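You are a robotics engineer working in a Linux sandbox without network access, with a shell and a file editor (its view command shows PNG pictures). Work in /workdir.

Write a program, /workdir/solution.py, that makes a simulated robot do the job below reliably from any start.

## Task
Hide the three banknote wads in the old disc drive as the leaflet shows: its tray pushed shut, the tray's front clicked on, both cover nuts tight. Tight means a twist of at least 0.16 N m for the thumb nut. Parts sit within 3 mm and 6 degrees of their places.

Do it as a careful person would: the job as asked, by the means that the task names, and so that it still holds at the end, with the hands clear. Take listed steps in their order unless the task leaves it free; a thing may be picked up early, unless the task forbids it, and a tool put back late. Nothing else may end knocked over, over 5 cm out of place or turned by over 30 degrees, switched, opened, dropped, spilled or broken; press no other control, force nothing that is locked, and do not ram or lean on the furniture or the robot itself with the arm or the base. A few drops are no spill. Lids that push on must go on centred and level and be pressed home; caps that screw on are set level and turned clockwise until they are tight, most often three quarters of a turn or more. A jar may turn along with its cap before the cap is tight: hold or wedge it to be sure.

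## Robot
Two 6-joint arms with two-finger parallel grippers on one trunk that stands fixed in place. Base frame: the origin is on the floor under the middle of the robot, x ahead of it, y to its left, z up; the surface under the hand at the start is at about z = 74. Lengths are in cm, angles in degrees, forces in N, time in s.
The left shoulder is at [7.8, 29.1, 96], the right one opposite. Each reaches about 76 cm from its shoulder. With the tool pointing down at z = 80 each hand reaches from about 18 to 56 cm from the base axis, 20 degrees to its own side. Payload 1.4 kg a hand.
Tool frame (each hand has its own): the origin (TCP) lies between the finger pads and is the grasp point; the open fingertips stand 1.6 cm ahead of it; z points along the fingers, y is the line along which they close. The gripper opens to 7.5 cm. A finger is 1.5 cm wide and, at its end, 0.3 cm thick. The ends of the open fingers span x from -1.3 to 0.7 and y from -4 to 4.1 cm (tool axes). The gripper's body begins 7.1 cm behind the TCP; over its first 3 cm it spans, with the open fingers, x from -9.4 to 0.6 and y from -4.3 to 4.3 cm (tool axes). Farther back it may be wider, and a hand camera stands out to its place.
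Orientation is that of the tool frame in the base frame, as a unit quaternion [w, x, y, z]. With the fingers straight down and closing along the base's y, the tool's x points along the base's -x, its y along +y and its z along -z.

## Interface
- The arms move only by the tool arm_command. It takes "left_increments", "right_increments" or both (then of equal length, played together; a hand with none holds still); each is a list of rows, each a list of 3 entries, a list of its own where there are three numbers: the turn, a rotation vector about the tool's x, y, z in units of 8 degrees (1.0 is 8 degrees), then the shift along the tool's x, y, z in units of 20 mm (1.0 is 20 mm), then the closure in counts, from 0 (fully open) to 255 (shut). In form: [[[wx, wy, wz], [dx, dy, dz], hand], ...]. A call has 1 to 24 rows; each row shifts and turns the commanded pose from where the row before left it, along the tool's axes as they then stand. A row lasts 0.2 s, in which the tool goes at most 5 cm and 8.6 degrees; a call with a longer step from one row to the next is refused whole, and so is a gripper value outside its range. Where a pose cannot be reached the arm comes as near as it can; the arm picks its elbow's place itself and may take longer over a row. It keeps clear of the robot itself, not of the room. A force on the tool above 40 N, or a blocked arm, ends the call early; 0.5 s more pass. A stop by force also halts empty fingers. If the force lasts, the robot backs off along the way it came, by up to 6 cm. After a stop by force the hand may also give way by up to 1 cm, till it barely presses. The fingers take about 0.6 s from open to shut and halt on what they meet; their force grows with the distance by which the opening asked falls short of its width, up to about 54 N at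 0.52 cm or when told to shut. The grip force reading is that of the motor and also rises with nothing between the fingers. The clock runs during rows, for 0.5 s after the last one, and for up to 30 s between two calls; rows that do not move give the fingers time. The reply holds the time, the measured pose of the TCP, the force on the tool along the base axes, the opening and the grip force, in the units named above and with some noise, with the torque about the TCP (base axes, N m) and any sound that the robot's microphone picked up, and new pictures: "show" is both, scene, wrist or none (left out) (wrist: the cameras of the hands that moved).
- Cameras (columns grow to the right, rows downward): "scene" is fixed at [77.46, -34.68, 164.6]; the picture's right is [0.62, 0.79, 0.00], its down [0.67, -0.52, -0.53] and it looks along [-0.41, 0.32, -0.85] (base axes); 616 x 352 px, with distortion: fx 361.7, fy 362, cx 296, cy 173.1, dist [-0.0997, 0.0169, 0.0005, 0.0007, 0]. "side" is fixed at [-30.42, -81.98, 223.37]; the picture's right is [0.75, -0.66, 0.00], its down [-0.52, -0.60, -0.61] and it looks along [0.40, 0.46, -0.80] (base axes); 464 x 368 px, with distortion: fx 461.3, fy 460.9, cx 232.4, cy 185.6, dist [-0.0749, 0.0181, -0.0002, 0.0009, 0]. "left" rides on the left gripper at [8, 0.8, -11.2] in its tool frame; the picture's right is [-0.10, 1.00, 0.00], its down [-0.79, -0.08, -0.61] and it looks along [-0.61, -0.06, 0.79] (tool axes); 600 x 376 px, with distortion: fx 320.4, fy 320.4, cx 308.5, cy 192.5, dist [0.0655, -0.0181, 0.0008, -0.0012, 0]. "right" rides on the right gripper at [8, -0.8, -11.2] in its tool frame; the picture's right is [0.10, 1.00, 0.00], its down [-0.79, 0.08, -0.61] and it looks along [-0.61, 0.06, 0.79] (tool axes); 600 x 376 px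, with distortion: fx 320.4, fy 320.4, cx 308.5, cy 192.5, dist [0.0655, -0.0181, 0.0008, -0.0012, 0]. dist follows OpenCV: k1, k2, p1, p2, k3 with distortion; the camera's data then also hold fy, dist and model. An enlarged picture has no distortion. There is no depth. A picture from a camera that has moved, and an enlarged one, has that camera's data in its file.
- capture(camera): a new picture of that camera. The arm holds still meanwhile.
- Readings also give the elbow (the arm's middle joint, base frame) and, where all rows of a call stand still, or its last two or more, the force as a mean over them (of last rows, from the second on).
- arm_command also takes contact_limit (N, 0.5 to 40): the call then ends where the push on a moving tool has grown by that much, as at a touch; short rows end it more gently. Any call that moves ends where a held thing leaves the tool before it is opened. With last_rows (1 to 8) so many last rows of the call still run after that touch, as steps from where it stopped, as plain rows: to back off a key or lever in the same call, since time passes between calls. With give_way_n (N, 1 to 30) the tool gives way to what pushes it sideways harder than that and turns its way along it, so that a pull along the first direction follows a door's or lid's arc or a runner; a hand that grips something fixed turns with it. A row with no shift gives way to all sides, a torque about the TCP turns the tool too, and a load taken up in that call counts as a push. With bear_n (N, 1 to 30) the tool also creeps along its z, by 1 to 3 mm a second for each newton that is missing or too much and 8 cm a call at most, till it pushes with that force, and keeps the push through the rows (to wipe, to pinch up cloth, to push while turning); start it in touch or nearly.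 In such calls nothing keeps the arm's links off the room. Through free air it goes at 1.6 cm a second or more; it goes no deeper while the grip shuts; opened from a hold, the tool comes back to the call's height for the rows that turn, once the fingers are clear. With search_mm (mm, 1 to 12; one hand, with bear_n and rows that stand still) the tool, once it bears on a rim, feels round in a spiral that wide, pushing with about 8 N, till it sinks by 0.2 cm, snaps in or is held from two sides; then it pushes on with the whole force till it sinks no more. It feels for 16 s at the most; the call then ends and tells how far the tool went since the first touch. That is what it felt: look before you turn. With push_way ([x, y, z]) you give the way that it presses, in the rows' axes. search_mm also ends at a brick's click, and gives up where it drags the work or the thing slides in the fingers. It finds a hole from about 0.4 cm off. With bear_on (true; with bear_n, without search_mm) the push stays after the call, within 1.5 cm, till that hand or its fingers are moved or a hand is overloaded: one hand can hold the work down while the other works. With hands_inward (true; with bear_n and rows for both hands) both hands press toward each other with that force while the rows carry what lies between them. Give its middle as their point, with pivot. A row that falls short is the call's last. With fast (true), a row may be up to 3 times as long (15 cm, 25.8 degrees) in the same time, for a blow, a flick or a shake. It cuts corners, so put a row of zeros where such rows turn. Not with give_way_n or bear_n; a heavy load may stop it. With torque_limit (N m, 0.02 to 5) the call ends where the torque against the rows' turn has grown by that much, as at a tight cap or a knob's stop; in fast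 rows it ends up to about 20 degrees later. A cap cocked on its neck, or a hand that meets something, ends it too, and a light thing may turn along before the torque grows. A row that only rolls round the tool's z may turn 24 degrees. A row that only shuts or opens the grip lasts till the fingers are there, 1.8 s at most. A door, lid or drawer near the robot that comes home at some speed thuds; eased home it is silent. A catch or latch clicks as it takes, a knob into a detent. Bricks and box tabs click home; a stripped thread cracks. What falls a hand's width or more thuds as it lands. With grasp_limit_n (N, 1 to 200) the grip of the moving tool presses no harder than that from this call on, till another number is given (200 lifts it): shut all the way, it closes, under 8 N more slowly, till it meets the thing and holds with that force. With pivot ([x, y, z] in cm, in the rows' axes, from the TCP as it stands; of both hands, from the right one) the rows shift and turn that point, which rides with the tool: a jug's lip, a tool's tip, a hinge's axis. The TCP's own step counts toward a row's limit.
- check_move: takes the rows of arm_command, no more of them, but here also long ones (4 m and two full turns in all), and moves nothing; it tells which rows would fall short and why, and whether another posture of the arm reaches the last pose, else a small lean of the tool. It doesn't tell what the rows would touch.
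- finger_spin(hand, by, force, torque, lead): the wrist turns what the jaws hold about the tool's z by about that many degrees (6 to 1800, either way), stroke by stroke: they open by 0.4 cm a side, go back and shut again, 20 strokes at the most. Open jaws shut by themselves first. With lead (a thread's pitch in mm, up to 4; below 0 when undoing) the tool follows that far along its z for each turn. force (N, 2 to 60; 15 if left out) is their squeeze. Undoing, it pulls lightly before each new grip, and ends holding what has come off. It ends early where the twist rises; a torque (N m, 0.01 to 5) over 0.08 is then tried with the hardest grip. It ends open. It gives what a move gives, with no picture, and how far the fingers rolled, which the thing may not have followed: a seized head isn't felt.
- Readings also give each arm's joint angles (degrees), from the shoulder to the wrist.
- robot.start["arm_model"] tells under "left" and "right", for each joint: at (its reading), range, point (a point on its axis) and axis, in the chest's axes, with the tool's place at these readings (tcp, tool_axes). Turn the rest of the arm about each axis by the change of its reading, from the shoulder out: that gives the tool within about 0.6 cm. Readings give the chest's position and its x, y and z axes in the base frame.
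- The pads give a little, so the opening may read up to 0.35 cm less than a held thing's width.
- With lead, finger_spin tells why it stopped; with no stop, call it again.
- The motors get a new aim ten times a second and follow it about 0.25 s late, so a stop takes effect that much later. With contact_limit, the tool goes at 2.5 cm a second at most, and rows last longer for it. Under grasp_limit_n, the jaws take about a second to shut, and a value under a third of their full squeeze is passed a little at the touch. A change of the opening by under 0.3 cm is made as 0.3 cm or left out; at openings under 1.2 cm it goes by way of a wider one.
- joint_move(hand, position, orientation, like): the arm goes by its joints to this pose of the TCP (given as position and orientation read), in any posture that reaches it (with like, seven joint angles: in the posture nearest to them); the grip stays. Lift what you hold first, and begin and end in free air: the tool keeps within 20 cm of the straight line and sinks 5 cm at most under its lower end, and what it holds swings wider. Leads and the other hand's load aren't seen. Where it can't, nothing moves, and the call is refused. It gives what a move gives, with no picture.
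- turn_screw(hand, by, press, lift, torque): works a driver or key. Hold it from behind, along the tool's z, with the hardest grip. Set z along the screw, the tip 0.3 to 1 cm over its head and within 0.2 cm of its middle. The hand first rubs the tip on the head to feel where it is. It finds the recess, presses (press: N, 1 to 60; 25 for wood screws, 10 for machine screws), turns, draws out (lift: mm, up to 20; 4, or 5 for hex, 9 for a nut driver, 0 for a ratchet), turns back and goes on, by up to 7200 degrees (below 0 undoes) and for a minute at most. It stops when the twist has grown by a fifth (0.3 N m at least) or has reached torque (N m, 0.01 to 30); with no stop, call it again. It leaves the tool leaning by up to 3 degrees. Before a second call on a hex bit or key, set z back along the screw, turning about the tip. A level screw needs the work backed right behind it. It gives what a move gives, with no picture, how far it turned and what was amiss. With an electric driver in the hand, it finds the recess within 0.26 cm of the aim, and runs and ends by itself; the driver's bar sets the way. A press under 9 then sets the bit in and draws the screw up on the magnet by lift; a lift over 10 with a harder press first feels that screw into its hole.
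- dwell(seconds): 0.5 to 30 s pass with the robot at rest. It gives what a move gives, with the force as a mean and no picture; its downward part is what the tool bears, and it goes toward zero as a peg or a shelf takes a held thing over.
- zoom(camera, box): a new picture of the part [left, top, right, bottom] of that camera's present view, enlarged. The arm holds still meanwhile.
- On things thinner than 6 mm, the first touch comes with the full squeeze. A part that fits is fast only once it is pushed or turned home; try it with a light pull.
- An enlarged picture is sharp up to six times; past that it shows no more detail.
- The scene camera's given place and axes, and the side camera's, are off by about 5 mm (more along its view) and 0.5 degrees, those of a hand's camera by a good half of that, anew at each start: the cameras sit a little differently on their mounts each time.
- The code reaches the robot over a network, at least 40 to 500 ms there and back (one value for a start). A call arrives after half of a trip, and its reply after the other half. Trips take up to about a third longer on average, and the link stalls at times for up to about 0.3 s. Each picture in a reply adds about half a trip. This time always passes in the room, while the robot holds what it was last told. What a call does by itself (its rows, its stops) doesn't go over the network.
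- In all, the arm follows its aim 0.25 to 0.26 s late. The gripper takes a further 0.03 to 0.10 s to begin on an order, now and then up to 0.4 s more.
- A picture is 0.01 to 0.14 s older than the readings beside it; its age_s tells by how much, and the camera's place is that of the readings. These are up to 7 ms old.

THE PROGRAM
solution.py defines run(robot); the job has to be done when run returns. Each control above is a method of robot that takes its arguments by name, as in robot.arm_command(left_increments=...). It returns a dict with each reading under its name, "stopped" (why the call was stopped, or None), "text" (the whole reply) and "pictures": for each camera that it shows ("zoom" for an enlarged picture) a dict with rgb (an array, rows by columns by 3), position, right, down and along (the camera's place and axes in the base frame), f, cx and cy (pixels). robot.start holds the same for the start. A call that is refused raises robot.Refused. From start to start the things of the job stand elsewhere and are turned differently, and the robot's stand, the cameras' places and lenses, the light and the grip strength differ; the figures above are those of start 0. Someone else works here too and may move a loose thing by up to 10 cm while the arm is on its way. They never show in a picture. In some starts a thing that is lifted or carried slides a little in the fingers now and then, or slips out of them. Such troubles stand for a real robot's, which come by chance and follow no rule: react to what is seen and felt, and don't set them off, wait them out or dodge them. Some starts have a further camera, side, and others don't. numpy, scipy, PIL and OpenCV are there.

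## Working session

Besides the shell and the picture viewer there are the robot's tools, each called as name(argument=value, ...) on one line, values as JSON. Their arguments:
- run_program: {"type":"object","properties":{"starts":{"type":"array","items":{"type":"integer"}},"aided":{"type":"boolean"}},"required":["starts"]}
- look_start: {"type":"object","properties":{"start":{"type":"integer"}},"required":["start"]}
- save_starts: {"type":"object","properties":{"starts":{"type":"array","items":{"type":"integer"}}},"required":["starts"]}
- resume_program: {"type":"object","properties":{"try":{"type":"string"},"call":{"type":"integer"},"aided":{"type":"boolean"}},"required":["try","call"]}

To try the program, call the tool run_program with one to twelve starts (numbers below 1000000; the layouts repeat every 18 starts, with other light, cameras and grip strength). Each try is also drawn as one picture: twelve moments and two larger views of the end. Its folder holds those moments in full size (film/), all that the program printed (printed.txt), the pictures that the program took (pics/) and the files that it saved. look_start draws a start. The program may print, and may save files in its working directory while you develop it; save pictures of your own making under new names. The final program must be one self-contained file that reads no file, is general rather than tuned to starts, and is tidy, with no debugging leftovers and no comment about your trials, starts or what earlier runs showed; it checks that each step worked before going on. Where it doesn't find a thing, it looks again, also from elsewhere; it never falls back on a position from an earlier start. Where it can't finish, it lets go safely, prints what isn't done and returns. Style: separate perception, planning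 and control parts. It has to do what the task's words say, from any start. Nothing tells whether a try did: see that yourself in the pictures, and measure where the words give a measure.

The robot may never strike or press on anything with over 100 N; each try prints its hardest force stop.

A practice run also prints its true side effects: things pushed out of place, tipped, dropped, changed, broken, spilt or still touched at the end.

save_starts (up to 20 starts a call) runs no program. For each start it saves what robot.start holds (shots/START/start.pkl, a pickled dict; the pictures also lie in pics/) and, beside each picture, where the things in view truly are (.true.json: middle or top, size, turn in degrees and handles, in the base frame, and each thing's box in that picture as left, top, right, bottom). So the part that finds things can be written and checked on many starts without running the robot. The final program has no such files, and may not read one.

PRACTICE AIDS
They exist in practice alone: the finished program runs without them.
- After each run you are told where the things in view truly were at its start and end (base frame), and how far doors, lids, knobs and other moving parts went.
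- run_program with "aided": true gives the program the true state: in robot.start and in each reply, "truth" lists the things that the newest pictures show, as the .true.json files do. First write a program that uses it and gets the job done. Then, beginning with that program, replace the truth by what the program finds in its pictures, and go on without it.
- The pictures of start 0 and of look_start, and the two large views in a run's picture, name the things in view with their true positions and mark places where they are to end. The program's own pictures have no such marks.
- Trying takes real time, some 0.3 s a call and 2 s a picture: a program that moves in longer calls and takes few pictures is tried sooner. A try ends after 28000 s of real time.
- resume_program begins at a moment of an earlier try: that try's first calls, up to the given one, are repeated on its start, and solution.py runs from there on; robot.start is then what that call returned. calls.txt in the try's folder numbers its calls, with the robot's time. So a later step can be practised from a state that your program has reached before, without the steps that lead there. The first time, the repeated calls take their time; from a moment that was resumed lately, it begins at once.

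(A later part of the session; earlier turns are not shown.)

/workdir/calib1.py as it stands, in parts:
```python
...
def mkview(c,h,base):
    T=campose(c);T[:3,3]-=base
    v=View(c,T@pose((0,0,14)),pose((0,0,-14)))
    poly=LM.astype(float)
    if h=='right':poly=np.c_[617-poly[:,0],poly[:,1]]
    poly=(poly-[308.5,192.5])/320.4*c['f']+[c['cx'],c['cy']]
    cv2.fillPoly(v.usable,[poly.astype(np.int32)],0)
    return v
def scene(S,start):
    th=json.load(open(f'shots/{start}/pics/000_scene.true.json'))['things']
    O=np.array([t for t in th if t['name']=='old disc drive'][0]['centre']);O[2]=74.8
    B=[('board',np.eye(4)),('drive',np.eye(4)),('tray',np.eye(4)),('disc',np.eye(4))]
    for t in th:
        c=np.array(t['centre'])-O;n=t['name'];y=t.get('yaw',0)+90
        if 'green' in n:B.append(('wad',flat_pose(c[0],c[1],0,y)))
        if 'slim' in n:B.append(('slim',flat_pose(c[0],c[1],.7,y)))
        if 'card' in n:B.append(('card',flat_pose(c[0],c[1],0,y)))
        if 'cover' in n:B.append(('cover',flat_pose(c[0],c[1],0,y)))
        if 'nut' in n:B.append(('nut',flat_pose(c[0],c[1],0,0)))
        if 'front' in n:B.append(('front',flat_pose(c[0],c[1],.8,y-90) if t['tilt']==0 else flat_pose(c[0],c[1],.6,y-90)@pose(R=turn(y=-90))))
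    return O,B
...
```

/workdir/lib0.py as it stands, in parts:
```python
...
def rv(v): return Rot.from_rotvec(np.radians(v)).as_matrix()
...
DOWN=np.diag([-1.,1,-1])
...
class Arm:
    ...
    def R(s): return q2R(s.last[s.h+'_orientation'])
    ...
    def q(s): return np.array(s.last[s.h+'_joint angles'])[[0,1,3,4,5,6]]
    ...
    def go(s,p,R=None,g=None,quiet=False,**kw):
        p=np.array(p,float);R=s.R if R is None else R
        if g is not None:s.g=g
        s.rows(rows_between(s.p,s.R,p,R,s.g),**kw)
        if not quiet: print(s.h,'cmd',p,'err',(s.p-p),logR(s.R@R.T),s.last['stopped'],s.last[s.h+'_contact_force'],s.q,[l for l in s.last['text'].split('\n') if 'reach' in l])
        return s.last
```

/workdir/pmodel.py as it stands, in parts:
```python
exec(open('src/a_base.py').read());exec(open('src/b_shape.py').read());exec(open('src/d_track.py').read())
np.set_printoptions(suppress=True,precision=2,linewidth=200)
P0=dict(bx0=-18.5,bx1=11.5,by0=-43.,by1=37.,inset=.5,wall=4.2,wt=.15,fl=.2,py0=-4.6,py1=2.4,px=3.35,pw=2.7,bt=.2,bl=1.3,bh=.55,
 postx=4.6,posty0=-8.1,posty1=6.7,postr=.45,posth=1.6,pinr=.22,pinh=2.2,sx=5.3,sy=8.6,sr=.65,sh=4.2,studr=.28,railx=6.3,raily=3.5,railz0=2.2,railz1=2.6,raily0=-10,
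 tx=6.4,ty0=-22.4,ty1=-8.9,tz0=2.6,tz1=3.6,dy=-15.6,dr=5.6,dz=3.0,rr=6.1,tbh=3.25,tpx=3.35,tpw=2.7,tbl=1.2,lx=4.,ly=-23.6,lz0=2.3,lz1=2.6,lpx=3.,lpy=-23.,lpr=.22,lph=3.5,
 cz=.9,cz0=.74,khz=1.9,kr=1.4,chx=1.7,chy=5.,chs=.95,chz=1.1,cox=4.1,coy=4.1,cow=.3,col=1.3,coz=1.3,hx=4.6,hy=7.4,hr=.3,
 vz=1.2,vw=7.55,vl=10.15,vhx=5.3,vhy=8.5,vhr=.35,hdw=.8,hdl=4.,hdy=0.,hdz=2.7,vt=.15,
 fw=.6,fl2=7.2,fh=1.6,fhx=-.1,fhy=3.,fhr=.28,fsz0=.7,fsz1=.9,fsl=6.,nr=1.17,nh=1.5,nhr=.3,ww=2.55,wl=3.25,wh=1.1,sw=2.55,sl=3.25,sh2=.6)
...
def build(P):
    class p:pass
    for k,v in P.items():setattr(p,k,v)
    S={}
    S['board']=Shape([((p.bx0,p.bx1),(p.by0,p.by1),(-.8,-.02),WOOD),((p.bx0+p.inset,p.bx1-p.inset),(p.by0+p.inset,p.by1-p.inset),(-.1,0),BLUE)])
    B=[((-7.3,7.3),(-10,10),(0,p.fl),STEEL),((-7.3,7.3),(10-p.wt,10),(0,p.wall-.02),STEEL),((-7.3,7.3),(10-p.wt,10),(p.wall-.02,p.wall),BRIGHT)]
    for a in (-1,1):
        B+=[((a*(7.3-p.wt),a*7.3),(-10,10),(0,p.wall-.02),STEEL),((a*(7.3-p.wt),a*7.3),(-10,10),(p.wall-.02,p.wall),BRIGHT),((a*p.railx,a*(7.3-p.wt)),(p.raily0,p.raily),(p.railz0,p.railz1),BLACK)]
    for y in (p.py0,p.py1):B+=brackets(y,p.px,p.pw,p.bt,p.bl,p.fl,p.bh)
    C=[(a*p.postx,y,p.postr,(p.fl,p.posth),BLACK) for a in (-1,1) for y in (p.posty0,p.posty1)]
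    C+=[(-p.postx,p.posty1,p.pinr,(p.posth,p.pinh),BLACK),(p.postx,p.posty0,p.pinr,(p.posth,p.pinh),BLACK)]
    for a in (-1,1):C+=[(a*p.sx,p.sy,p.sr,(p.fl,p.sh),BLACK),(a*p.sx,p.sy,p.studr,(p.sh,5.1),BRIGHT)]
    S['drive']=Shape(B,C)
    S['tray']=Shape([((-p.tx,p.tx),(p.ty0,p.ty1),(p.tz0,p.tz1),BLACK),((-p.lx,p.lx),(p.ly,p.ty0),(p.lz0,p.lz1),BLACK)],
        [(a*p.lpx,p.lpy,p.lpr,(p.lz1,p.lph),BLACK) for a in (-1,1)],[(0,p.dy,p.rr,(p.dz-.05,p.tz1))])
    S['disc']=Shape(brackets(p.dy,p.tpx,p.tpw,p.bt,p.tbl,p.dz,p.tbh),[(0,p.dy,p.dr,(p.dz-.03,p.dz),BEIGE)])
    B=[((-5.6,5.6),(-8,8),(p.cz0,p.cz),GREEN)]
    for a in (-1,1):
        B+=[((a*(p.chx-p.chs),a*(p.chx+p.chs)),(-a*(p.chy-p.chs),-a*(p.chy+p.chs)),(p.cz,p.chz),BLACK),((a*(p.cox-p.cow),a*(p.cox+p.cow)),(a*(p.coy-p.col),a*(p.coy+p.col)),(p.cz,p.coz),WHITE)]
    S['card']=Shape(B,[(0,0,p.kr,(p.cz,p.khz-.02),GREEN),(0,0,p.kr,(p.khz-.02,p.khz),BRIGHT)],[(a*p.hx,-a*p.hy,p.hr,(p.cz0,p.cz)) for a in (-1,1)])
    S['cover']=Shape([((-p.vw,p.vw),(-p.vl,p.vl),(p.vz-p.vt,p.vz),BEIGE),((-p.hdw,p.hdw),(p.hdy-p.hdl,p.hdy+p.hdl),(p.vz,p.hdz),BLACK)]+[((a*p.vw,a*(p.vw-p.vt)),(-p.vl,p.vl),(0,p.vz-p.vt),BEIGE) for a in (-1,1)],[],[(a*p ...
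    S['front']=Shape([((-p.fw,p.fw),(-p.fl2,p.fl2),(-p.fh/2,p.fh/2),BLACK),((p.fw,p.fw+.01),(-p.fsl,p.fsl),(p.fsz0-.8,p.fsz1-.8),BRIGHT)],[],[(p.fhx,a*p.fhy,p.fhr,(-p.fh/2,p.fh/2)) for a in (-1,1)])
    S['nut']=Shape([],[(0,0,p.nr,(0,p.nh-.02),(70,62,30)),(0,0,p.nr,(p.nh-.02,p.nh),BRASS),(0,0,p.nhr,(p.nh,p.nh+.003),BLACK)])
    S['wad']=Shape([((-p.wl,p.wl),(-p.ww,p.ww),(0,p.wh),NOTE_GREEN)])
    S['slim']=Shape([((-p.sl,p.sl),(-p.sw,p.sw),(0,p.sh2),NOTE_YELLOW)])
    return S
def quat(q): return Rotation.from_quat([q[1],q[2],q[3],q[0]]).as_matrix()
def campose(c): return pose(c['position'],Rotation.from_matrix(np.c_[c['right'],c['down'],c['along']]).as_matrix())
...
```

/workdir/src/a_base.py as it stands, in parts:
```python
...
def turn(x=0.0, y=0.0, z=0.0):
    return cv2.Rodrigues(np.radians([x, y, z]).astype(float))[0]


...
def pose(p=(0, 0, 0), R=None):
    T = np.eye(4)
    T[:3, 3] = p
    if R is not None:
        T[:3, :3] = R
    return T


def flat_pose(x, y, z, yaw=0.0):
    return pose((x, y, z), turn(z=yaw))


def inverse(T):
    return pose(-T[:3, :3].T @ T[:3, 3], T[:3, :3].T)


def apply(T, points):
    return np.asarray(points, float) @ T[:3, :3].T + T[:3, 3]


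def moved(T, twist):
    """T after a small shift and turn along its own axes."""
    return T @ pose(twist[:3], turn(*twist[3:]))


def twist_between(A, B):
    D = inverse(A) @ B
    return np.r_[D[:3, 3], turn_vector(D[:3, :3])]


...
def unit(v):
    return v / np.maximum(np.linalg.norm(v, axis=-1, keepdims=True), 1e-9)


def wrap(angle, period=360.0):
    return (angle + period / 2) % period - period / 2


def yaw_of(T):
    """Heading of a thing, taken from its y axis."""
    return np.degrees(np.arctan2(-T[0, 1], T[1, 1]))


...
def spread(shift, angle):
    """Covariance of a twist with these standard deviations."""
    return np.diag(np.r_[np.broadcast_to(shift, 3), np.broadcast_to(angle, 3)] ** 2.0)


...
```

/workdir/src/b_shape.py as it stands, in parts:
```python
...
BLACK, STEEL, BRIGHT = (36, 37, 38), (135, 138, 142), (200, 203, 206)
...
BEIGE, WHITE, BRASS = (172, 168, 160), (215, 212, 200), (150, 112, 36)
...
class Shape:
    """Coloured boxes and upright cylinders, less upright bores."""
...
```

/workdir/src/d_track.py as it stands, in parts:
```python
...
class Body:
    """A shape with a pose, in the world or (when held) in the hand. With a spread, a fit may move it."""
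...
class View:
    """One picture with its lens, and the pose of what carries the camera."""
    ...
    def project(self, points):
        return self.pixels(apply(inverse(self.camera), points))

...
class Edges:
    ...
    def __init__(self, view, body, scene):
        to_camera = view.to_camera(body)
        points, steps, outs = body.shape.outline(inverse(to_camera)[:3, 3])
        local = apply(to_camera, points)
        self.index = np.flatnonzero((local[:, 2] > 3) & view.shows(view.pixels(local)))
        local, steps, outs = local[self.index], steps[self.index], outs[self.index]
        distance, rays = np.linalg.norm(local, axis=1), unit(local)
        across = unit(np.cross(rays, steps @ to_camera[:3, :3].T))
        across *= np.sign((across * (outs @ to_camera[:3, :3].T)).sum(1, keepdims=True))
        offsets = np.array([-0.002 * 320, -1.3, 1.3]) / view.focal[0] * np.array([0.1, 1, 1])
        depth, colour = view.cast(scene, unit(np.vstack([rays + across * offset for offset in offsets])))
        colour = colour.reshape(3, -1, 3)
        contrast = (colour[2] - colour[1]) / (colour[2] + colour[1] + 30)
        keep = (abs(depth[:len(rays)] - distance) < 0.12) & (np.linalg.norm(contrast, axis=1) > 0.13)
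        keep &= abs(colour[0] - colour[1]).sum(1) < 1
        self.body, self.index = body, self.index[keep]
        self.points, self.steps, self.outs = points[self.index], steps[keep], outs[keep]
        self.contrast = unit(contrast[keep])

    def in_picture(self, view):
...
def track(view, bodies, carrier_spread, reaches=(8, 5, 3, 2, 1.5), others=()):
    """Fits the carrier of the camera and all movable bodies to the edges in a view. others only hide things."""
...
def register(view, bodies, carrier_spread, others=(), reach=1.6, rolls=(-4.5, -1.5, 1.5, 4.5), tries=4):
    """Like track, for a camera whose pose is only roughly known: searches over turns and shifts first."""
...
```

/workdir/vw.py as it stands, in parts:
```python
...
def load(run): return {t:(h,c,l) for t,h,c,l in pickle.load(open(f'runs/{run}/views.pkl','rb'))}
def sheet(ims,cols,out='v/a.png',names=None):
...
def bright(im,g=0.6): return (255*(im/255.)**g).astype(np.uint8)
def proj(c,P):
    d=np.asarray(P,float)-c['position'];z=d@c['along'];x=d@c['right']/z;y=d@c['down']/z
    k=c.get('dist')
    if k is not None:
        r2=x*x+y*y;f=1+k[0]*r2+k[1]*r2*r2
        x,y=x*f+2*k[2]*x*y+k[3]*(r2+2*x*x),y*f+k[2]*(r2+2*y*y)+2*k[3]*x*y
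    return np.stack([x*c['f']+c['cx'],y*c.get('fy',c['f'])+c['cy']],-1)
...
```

run_program(starts=[2])

```text
start 2: the program ran to its end; ended at 61 s after 54 calls; force stops 0; side effects: none; picture: runs/008_start2/film.png
truly, at the start (base frame, cm): green banknote wad middle [36.3, 25.0, 75.3], turned -73.0 degrees; green banknote wad middle [34.2, 15.5, 75.3], turned 95.0 degrees; dummy circuit card middle [52.3, -40.5, 76.1], turned -90.0 degrees; slim banknote wad middle [37.3, -40.0, 75.8], turned -90.0 degrees; drive cover middle [50.3, 18.1, 76.1], turned -90.0 degrees; tray front middle [34.2, -7.0, 75.6], turned 180.0 degrees; thumb nut middle [34.3, -20.5, 75.5], turned -90.0 degrees; thumb nut middle [34.3, -26.5, 75.5], turned -90.0 degrees; old drive tray middle [48.3, -22.8, 78.0], slid to 12.5 (shut 0.0, open 12.5); blue parts board middle [44.8, -10.0, 74.8], turned -90.0 degrees; old disc drive middle [48.3, -7.0, 77.3], turned -90.0 degrees
truly, at the end (base frame, cm): green banknote wad middle [36.3, 25.0, 75.3], turned -73.0 degrees; green banknote wad middle [34.2, 15.5, 75.3], turned 95.0 degrees; dummy circuit card middle [52.3, -40.5, 76.1], turned -90.0 degrees; slim banknote wad middle [37.3, -40.0, 75.8], turned -90.0 degrees; drive cover middle [50.3, 18.1, 76.1], turned -90.0 degrees; tray front middle [34.2, -7.0, 75.6], turned 180.0 degrees; thumb nut middle [34.3, -20.5, 75.5], turned -90.0 degrees; thumb nut middle [34.3, -26.5, 75.5], turned -90.0 degrees; blue parts board middle [44.8, -10.0, 74.8], turned -90.0 degrees; old disc drive middle [48.3, -7.0, 77.3], turned -90.0 degrees; old drive tray middle [48.3, -22.8, 78.0], slid to 12.5 (shut 0.0, open 12.5); disc drive leaflet middle [71.8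, -13.1, 87.3], turned -91.0 degrees
truly, parts that move: old drive tray slides from 0 (shut) to 125 (open) mm: 125 at the start, 125 to 125 on the way, 125 at the end
left cmd [ 45.  30. 100.] err [-0.25 -0.4   0.26] [-0.69  0.13 -0.12] None [-1.3, -0.8, -0.3] [  9.8  -3.2 112.7  28.1 118.8  28.5] []
right cmd [ 45. -35. 100.] err [-0.14 -0.2   0.47] [-0.12 -0.36 -0.45] None [-0.6, 2.0, 0.3] [-13.2  -6.1 116.3  21.7  72.8 -15.1] []
left 0 7.49 0.1 7.3
left 60 5.69 0.1 9.8
left 120 4.0 0.0 11.9
left 180 2.21 0.1 14.4
left 230 0.81 0.0 16.2
left 255 0.0 46.3 18.3
left 120 4.0 0.0 21.0
left 0 7.49 0.0 23.4
right 0 7.49 0.2 25.8
right 60 5.69 0.0 28.3
right 120 4.0 0.2 30.4
right 180 2.21 0.0 32.8
right 230 0.81 0.0 35.3
right 255 0.0 45.4 37.4
right 120 4.0 0.0 39.9
right 0 7.49 0.0 42.4
right cmd [36. -8. 96.] err [-0.21 -0.22  0.08] [ 0.   -0.23  0.46] None [-2.5, -1.8, -1.9] [32.6 30.2 70.6 79.  90.1 32. ] []
right cmd [36. -8. 96.] err [ 0.15  0.12 -0.13] [-0.11 -0.11  0.11] None [-1.7, -1.5, -0.7] [32.7 31.6 68.9 79.5 90.1 32.5] []
left cmd [38. 22. 97.] err [ 0.15  0.45 -0.13] [0.64 0.1  0.74] None [-1.6, 0.5, -1.1] [  0.8  10.5  98.   70.4  50.7 -88.1] []
left cmd [38.  8. 97.] err [ 0.41 -0.02 -0.3 ] [ 0.38  0.19 -0.31] None [0.3, 1.1, 0.6] [ 16.3   9.4 110.3  33.5  32.2 -59. ] []
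right cmd [36. -8. 96.] err [ 0.19  0.07 -0.59] [-0.57  1.05 -0.81] None [0.2, 0.3, -0.1] [ 41.1  30.6  71.6  78.9  89.8 -48.1] []
right cmd [36. -8. 96.] err [0.02 0.15 0.09] [ 0.16 -0.   -0.32] None [3.7, 2.2, 1.9] [ 41.4  29.   72.3  78.5  89.8 -48.3] []
```

```bash
cd /workdir; python3 - <<'E'
from vw import *
V=load('008_start2')
n=['right0','right120','right255','right0z','right120z','right255z','left0z','side','back']
sheet([bright(V[t][1]['rgb']) for t in n],3,names=n)
E
```

```text
(no output)
```

View /workdir/v/a.png

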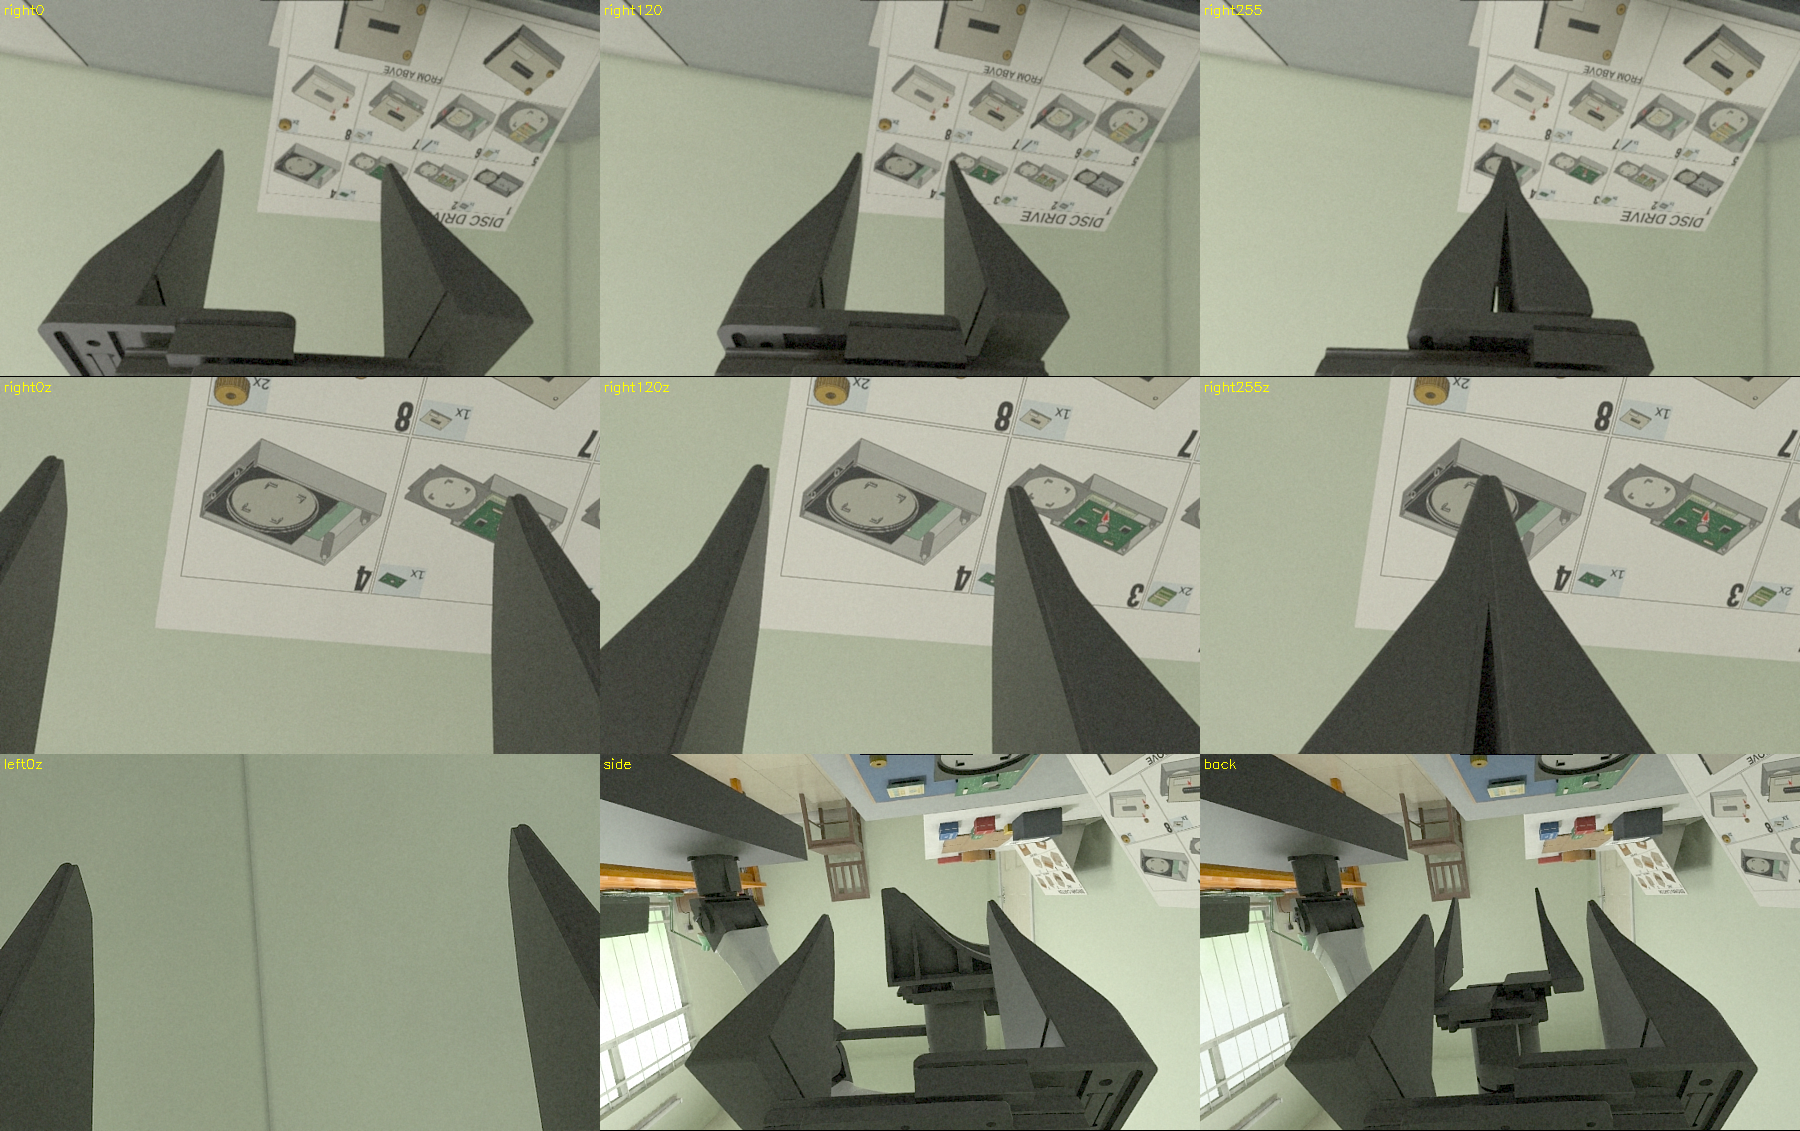

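```bash
cd /workdir; cat > calib3.py <<'E'
from pmodel import *
from vw import *
from scipy.optimize import least_squares
V=load('008_start2')
def mount_of(c,l,h): return inverse(pose(l[h+'_position'],quat(l[h+'_orientation'])))@campose(c)
data=[]
for t in ('left0','left60','left120','left180','left0z','left120z','left255z'):
    h,c,l=V[t];g=cv2.GaussianBlur(c['rgb'].astype(np.float32).mean(2),(0,0),.7)
    bg=np.percentile(g,80);fg=np.percentile(g,5);thr=(bg+fg)/2-4
    big=cv2.resize(g,None,fx=4,fy=4,interpolation=cv2.INTER_CUBIC)
    cs=cv2.findContours((big<thr).astype(np.uint8),cv2.RETR_EXTERNAL,cv2.CHAIN_APPROX_NONE)[0]
    p=np.vstack([k[:,0] for k in cs if len(k)>800])[::6];p=(p+.5)/4-.5
    s=c['f']/320.4;v=(p[:,1]-c['cy'])/s+192.5
    p=p[(v>125)&(v<262)&(p[:,1]<372)&(p[:,0]>2)&(p[:,0]<596)]
    data.append((t,c,p,l['left_opening']))
M0=mount_of(V['left0'][1],V['left0'][2],'left');print(M0.round(4));print(mount_of(V['right0'][1],V['right0'][2],'right').round(4))
def poly(x):
    return np.array([[x[0],x[1],-5.2],[x[2],x[3],x[4]],[x[5],x[6],1.6],[x[5],0,1.6],[x[7],0,1.6],[x[8],0,x[9]],[x[10],0,x[11]],[x[12],0,-2.5]])
x0=np.array([.6,2,.6,.6,-1,.5,.2,-.6,-1.3,.8,-3,-1,-4.5,0,0,0,0,0,0.])
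def res(x,show=False):
    out=[];ims=[]
    for t,c,p,w in data:
        v=View(c,moved(np.eye(4),x[13:]),M0);d=np.full(len(p),99.);im=bright(c['rgb'])
        for s in (-1,1):
            Q=poly(x)*[1,s,1]+[0,s*w/2,0];Q=np.vstack([np.linspace(Q[i],Q[i+1],4)[:-1] for i in range(len(Q)-1)]+[Q[-1:]]);q=v.project(Q)
            for a,b in zip(q[:-1],q[1:]):
                u=np.clip((p-a)@(b-a)/((b-a)@(b-a)+1e-9),0,1);d=np.minimum(d,np.linalg.norm(p-a-u[:,None]*(b-a),axis=1))
            cv2.polylines(im,[np.round(q*8).astype(np.int32)],False,(255,0,0),1,cv2.LINE_AA,3)
        out.append(d);ims.append(im)
    if show:sheet(ims[:1]+ims[2:3]+ims[3:],3);print([np.median(o).round(2) for o in out])
    return np.r_[np.concatenate(out),x[13:16]/.5,x[16:]/.2,(x[:13]-x0[:13])/1.,(x[0]-.6)/.005]
r=least_squares(res,x0,loss='soft_l1');r=least_squares(res,r.x,loss='cauchy')
print(poly(r.x),r.x[13:]);res(r.x,True)
E
python3 calib3.py
```

```text
[[ -0.1   -0.79  -0.61   8.  ]
 [  1.    -0.07  -0.06   0.78]
 [  0.    -0.61   0.79 -11.2 ]
 [  0.     0.     0.     1.  ]]
[[  0.1   -0.79  -0.61   8.  ]
 [  1.     0.08   0.06  -0.88]
 [ -0.    -0.61   0.79 -11.28]
 [  0.     0.     0.     1.  ]]
[[ 0.6   2.16 -5.2 ]
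 [ 0.06  0.6  -1.34]
 [-0.56  0.24  1.6 ]
 [-0.56  0.    1.6 ]
 [-1.66  0.    1.6 ]
 [-2.78  0.    0.03]
 [-3.14  0.   -0.78]
 [-3.84  0.   -2.5 ]] [-0.7   0.04 -0.17 -0.25 -6.68 -0.09]
[np.float64(0.45), np.float64(0.37), np.float64(0.41), np.float64(0.97), np.float64(0.33), np.float64(0.58), np.float64(0.42)]
```

View /workdir/v/a.png

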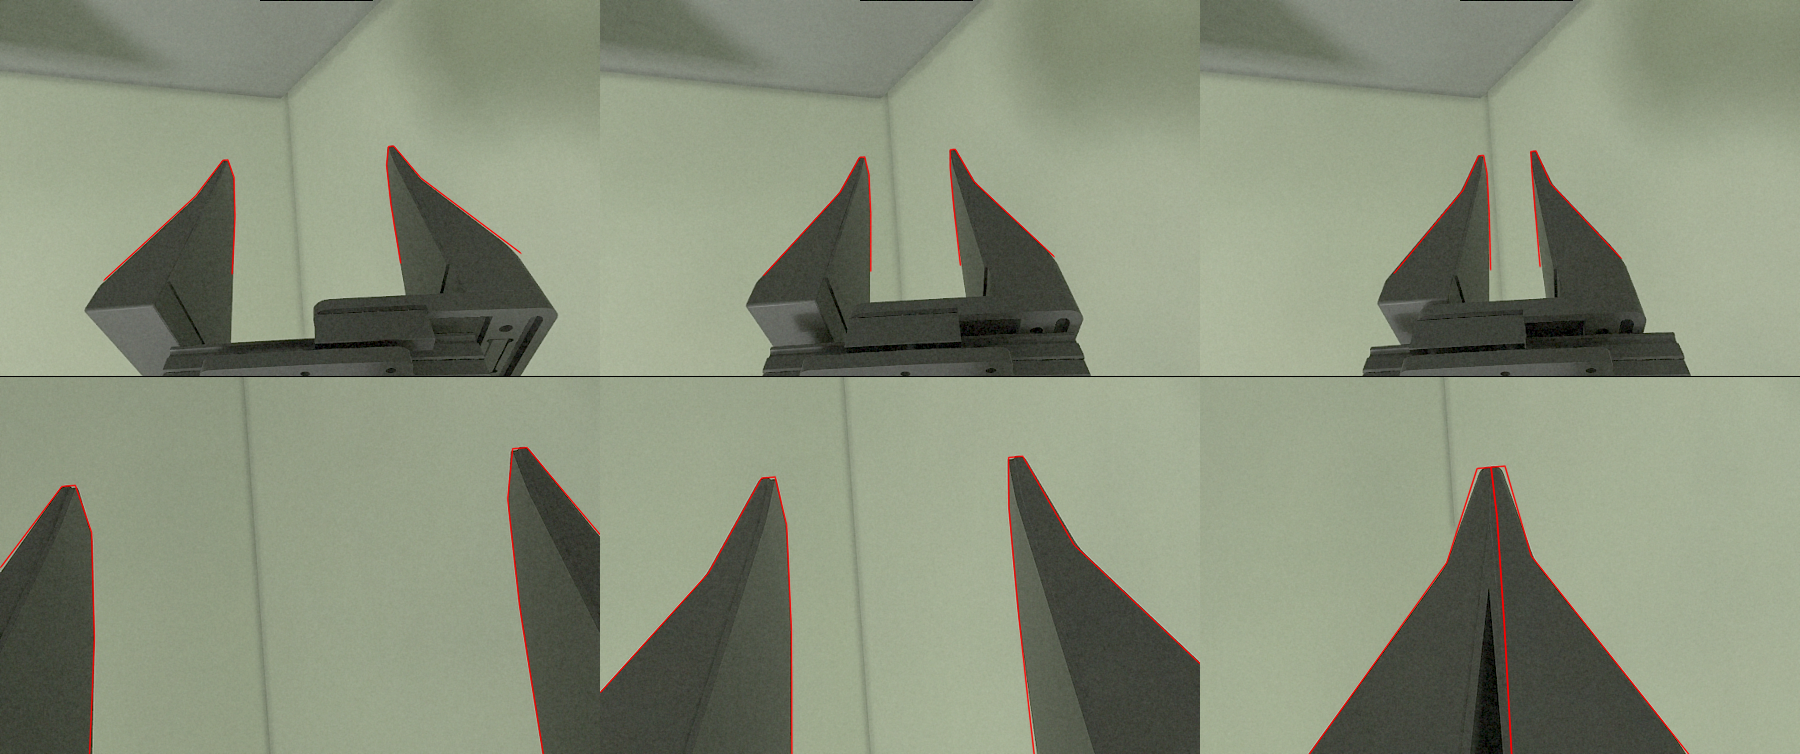

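```bash
cd /workdir; python3 - <<'E'
s=open('calib3.py').read()
s=s.replace("[x[7],0,1.6],[x[8],0,x[9]],[x[10],0,x[11]],[x[12],0,-2.5]])","[x[7],0,1.6],[x[8],x[19],x[9]],[x[10],x[20],x[11]],[x[12],x[21],-2.5]])")
s=s.replace("-4.5,0,0,0,0,0,0.])","-4.5,0,0,0,0,0,0.,0,0,0,0,0,0,0,0,0,0])")
s=s.replace("for t,c,p,w in data:\n        v=View(c,moved(np.eye(4),x[13:])","for k,(t,c,p,w) in enumerate(data):\n        w=w+x[22+k]*(w<7)\n        v=View(c,moved(np.eye(4),x[13:19])")
s=s.replace("x[13:16]/.5,x[16:]/.2,(x[:13]-x0[:13])/1.,(x[0]-.6)/.005]","x[13:16]/.5,x[16:19]/.2,x[19:22]/.05,x[22:]/.1,(x[:13]-x0[:13])/1.,np.full(30,x[13]/.02),np.full(300,x[17]/.05)]")
open('calib3.py','w').write(s)
E
python3 calib3.py | tail -11
python3 - <<'E'
from pmodel import *
from vw import *
V=load('008_start2');c=V['side'][1];l=V['R'][2]
T=pose(l['right_position'],quat(l['right_orientation']))
ims=[]
xs=np.arange(-11,5,1/40);zs=np.arange(-12,4,1/40);Z,X=np.meshgrid(zs,xs,indexing='ij')
uv=proj(c,apply(T,np.stack([X,X*0+4,Z],-1))).astype(np.float32)
im=cv2.remap(bright(c['rgb'],.5),uv[...,0],uv[...,1],cv2.INTER_CUBIC)
for x in range(0,640,40):
    for y in range(0,640,40):cv2.circle(im,(x,y),1,(255,0,0),-1)
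sheet([im],1,'v/b.png')
E
```

```text
 [ -0.    -0.61   0.79 -11.28]
 [  0.     0.     0.     1.  ]]
[[ 0.35  2.42 -5.2 ]
 [ 0.33  0.74 -1.15]
 [ 0.29  0.27  1.6 ]
 [ 0.29  0.    1.6 ]
 [-0.81  0.    1.6 ]
 [-2.07  0.    0.21]
 [-2.9   0.06 -0.7 ]
 [-4.47  0.17 -2.5 ]] [ 0.    0.06 -0.22  0.07 -0.    0.1   0.    0.06  0.17  0.    0.02  0.02  0.02 -0.    0.   -0.2 ]
[np.float64(0.18), np.float64(0.16), np.float64(0.18), np.float64(0.17), np.float64(0.1), np.float64(0.09), np.float64(0.12)]
```

View /workdir/v/b.png

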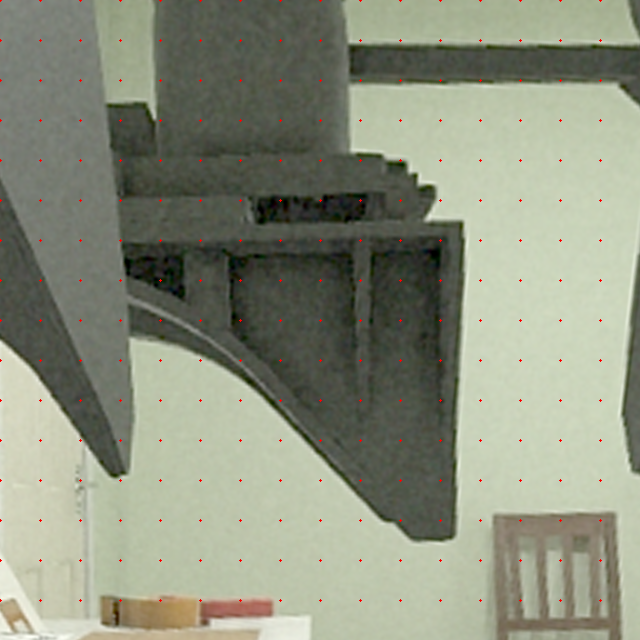

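```bash
cd /workdir
cat lib0.py > solution.py; cat >> solution.py <<'E'
import pickle
CAM={'left':np.array([8,.8,-11.2]),'right':np.array([8,-.8,-11.2])}
def run(robot):
    L=Arm(robot,'left');R=Arm(robot,'right')
    out=[]
    def view(A,tag,tgt,yaw,pitch,dist,zoom=2):
        Rt=rv([0,0,yaw])@rv([0,-pitch,0])@DOWN
        ray=Rt@np.array([-np.sin(np.radians(22)),0,np.cos(np.radians(22))])
        tgt=np.array(tgt,float)
        p=tgt-ray*dist-Rt@CAM[A.h]
        A.go(np.r_[A.p[:2],max(A.p[2],85)],quiet=True);A.go(np.r_[p[:2],max(p[2],85)],Rt,quiet=True)
        A.go(p,Rt,quiet=True);A.go(p,Rt,quiet=True)
        print(tag,A.p-p,A.last['stopped'])
        r=robot.capture(camera=A.h);c=r['pictures'][A.h]
        out.append((tag,A.h,c,A.last))
        w,h=600/zoom,376/zoom;y0=max(0,100-h/2)
        z=robot.zoom(camera=A.h,box=[310-w/2,y0,310+w/2,y0+h])
        out.append((tag+'z',A.h,z['pictures']['zoom'],A.last))
    L.go([25,35,96],DOWN)
    F=[27.5,-3.4,75.5];D=np.array([43.3,-2,74.8])
    view(R,'a',F,85,30,20,2.2)
    view(R,'a2',F,130,30,20,2.2)
    view(R,'ledge',D+[-3,-23,3],0,0,16,5)
    view(R,'ledge2',D+[-3,-23,3],0,42,19,5)
    R.go([30,-35,94],DOWN)
    view(L,'b',F,-95,30,20,2.2)
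    view(L,'b2',F,-140,30,20,2.2)
    view(L,'cov',D+[-5.5,35,1],-60,45,22,3)
    view(L,'cov2',D+[-5.5,15,1],40,45,22,3)
    view(L,'pin',D+[-4.8,6.6,3],-100,20,18,4)
    pickle.dump(out,open('views.pkl','wb'))
E
```

```text
(no output)
```

run_program(starts=[7])

```text
start 7: the program ran to its end; ended at 71 s after 56 calls; force stops 0; side effects: none; picture: runs/009_start7/film.png
truly, at the start (base frame, cm): green banknote wad middle [30.6, 28.5, 75.3], turned -90.0 degrees; green banknote wad middle [30.6, 19.5, 75.3], turned -90.0 degrees; dummy circuit card middle [47.3, -35.5, 76.1], turned -90.0 degrees; slim banknote wad middle [32.3, -35.0, 75.8], turned -90.0 degrees; drive cover middle [45.3, 23.1, 76.1], turned -90.0 degrees; tray front middle [27.5, -3.4, 75.4], turned -86.0 degrees; thumb nut middle [29.3, -15.5, 75.5], turned -90.0 degrees; thumb nut middle [29.3, -21.5, 75.5], turned -90.0 degrees; old drive tray middle [43.3, -17.8, 78.0], slid to 12.5 (shut 0.0, open 12.5); blue parts board middle [39.8, -5.0, 74.8], turned -90.0 degrees; old disc drive middle [43.3, -2.0, 77.3], turned -90.0 degrees; disc drive leaflet middle [69.1, -12.2, 87.3], turned -96.0 degrees
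truly, at the end (base frame, cm): green banknote wad middle [30.6, 28.5, 75.3], turned -90.0 degrees; green banknote wad middle [30.6, 19.5, 75.3], turned -90.0 degrees; dummy circuit card middle [47.3, -35.5, 76.1], turned -90.0 degrees; slim banknote wad middle [32.3, -35.0, 75.8], turned -90.0 degrees; drive cover middle [45.3, 23.1, 76.1], turned -90.0 degrees; tray front middle [27.5, -3.4, 75.4], turned -86.0 degrees; thumb nut middle [29.3, -15.5, 75.5], turned -90.0 degrees; thumb nut middle [29.3, -21.5, 75.5], turned -90.0 degrees; old disc drive middle [43.3, -2.0, 77.3], turned -90.0 degrees; blue parts board middle [39.8, -5.0, 74.8], turned -90.0 degrees; old drive tray middle [43.3, -17.8, 78.0], slid to 12.5 (shut 0.0, open 12.5); disc drive leaflet middle [69.1, -12.2, 87.3], turned -96.0 degrees
truly, parts that move: old drive tray slides from 0 (shut) to 125 (open) mm: 125 at the start, 125 to 125 on the way, 125 at the end
left cmd [25. 35. 96.] err [ 0.11 -0.01  0.02] [0.   0.46 0.11] None [2.0, 0.2, 1.5] [-11.9  -6.3 115.1  71.6  90.1 -11.8] []
a [-0.11  0.02 -0.11] None
a2 [ 0.11  0.07 -0.02] None
ledge [-0.02 -0.02 -0.03] None
ledge2 [-0.05 -0.05 -0.15] None
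right cmd [ 30. -35.  94.] err [-0.14  0.26 -0.35] [ 0.46 -0.11 -0.23] None [-1.5, 0.6, -0.8] [ -9.8   4.  110.4  65.6  89.4  -9.7] []
b [-0.09  0.   -0.08] None
b2 [-0.15  0.1  -0.23] None
cov [ 0.08 -0.01 -0.09] None
cov2 [ 0.04  0.15 -0.04] None
pin [-0.03  0.04 -0.04] None
```

```bash
cd /workdir; python3 - <<'E'
from vw import *
V=load('009_start7')
n=[t for t in V if t.endswith('z')]
sheet([bright(V[t][1]['rgb'],.5) for t in n],3,names=n)
E
```

```text
(no output)
```

View /workdir/v/a.png

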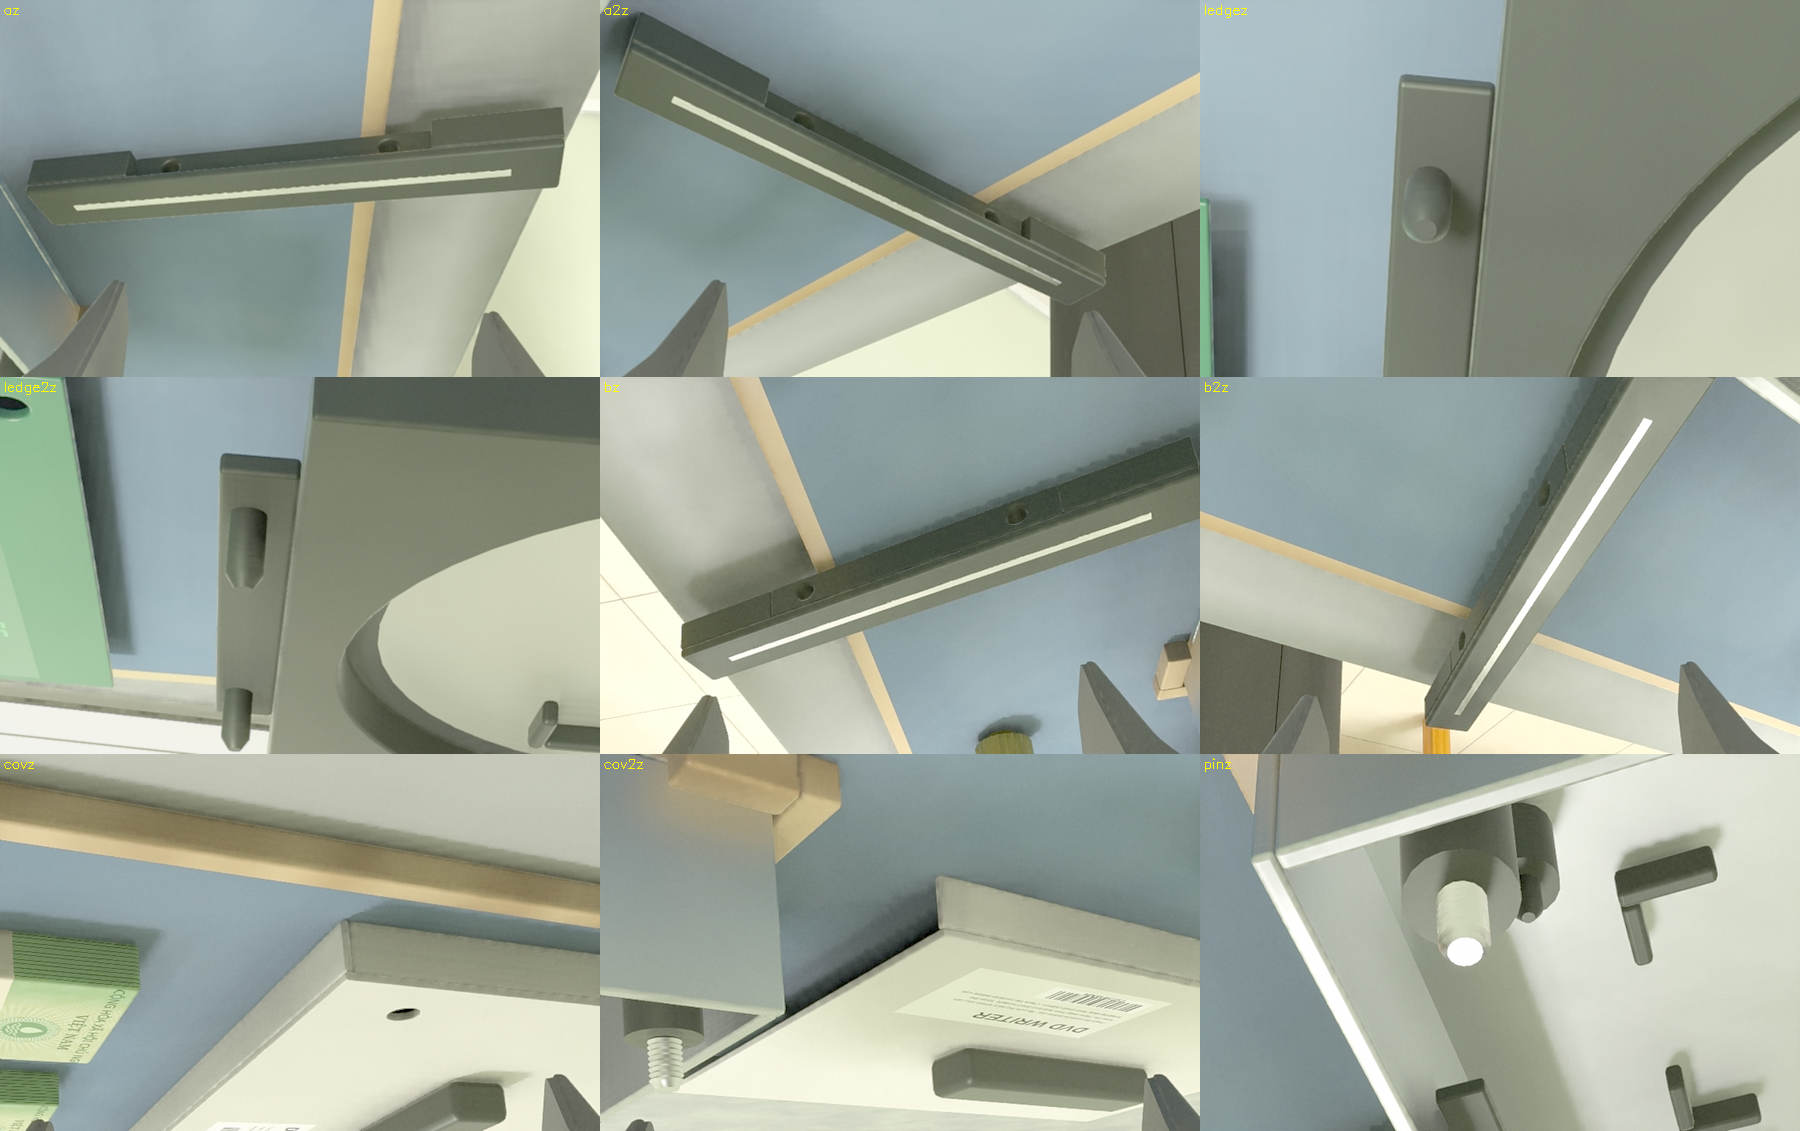

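```bash
cd /workdir; python3 - <<'E'
s=open('src/d_track.py').read()
s=s.replace("""        self.contrast = unit(contrast[keep])
""","""        grey = contrast.mean(1, keepdims=True)
        coloured = np.linalg.norm(contrast - grey, axis=1, keepdims=True) > 0.7 * abs(grey)
        self.contrast = unit(contrast - 0.85 * grey * coloured)[keep]
""")
open('src/d_track.py','w').write(s)
s=open('pmodel.py').read()
s=s.replace("""S['front']=Shape([((-p.fw,p.fw),(-p.fl2,p.fl2),(-p.fh/2,p.fh/2),BLACK),""","""S['front']=Shape([((p.fpl,p.fw),(-p.fl2,p.fl2),(-p.fh/2,p.fh/2),BLACK),((-p.fw,p.fpl),(-p.fny,p.fny),(p.fnz,p.fh/2),BLACK)]+[((-p.fw,p.fpl),(a*p.fny,a*p.fl2),(-p.fh/2,p.fh/2),BLACK) for a in (-1,1)]+[""")
s=s.replace("fw=.6,","fpl=.35,fny=4.1,fnz=-.2,fw=.6,")
s=s.replace("(0,p.vz-p.vt),BEIGE) for a in (-1,1)],","(0,p.vz-p.vt),BEIGE) for a in (-1,1)]+[((-p.vw,p.vw),(p.vl-p.vt,p.vl),(0,p.vz-p.vt),BEIGE)],")
s=s.replace("hx=4.6,hy=7.4","hx=4.8,hy=7.2").replace("cz=.9,cz0=.74","cz=.85,cz0=.7")
open('pmodel.py','w').write(s)
s=open('calib1.py').read()
s=s.replace("flat_pose(c[0],c[1],.6,y-90)@pose(R=turn(y=-90))","flat_pose(c[0],c[1],.6,y-90 if start!=1 else -116+180)@pose(R=turn(y=-90))")
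open('calib1.py','w').write(s)
import json;P=json.load(open('P.json'))
for k in('cz0','hx','hy','hr','fhx','fhy','fhr','fh'):P.pop(k)
json.dump(P,open('P.json','w'))
E
python3 - <<'E'
from calib1 import *
P={**P0,**json.load(open('P.json'))};S=build(P);cams=pickle.load(open('cams.pkl','rb'));objs=pickle.load(open('objs.pkl','rb'))
V=load('009_start7');O,B=scene(S,7);ims=[]
for tag,(h,c,l) in V.items():
    v=mkview(c,h,O);bodies=[Body(S[n],T) for n,T in B if n!='front'];prior=v.carrier
    if tag.endswith('z'):
        v.carrier=cams[7,tag[:-1]];track(v,bodies,spread(.1,.3))
    else:
        m=register(v,bodies,spread(.7,3),reach=2.5,rolls=(-6,-3,0,3,6));print(tag,round(m,2),twist_between(prior,v.carrier))
    cams[7,tag]=v.carrier
pickle.dump(cams,open('cams.pkl','wb'))
for s,tags in ((7,('a','b')),(1,('front','front60'))):
  V=load('009_start7' if s==7 else '007_start1');O,B=scene(S,s);c=[T for n,T in B if n=='front'][0][:3,3]
  for tag in tags:
    R=[]
    for yaw in range(0,360,6):
        v=mkview(V[tag][1],V[tag][0],O);v.carrier=cams[s,tag];b=Body(S['front'],flat_pose(*c,yaw)@pose(R=turn(y=-90)),spread((.02,.2,.2),(5,.1,.1)))
        track(v,[b],spread(.01,.01),(5,3,2),[Body(S['board'])]);R.append((round(b.match,2),round(yaw_of(b.pose),1),b.pose[:3,3]))
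    R.sort(key=lambda r:-r[0]);print(s,tag,R[0],[r for r in R if abs(wrap(r[1]-R[0][1]))>90][0])
E
```

```text
a 0.73 [ 0.05  0.32  0.01 -0.39 -1.68 -1.95]
a2 0.75 [-0.27  0.16  0.13  1.81 -0.96 -1.64]
ledge 0.8 [ 0.04 -0.03 -0.24 -2.6  -0.49  0.1 ]
ledge2 0.68 [-0.13  0.65 -0.72 -2.45 -0.87  0.48]
b 0.69 [ 0.01 -0.23  0.05  1.72  0.47  2.39]
b2 0.69 [-0.18 -0.38  0.04  2.31 -1.02  0.94]
cov 0.66 [-0.26 -0.29 -0.04  1.55 -1.28  1.35]
cov2 0.7 [-0.15  0.12  0.03 -2.06 -1.08  0.05]
pin 0.75 [-0.02 -0.05  0.11  2.08 -0.1   1.91]
7 a (np.float64(0.66), np.float64(103.0), array([-15.77,  -1.51,   0.6 ])) (np.float64(0.59), np.float64(-76.9), array([-15.77,  -1.51,   0.6 ]))
7 b (np.float64(0.81), np.float64(-77.6), array([-15.8 ,  -1.26,   0.6 ])) (np.float64(0.66), np.float64(102.5), array([-15.79,  -1.28,   0.6 ]))
1 front (np.float64(0.62), np.float64(-120.5), array([-16.09,  -0.69,   0.6 ])) (np.float64(0.6), np.float64(59.6), array([-16.09,  -0.71,   0.6 ]))
1 front60 (np.float64(0.8), np.float64(59.0), array([-16.25,  -0.56,   0.6 ])) (np.float64(0.67), np.float64(-121.1), array([-16.23,  -0.55,   0.6 ]))
```

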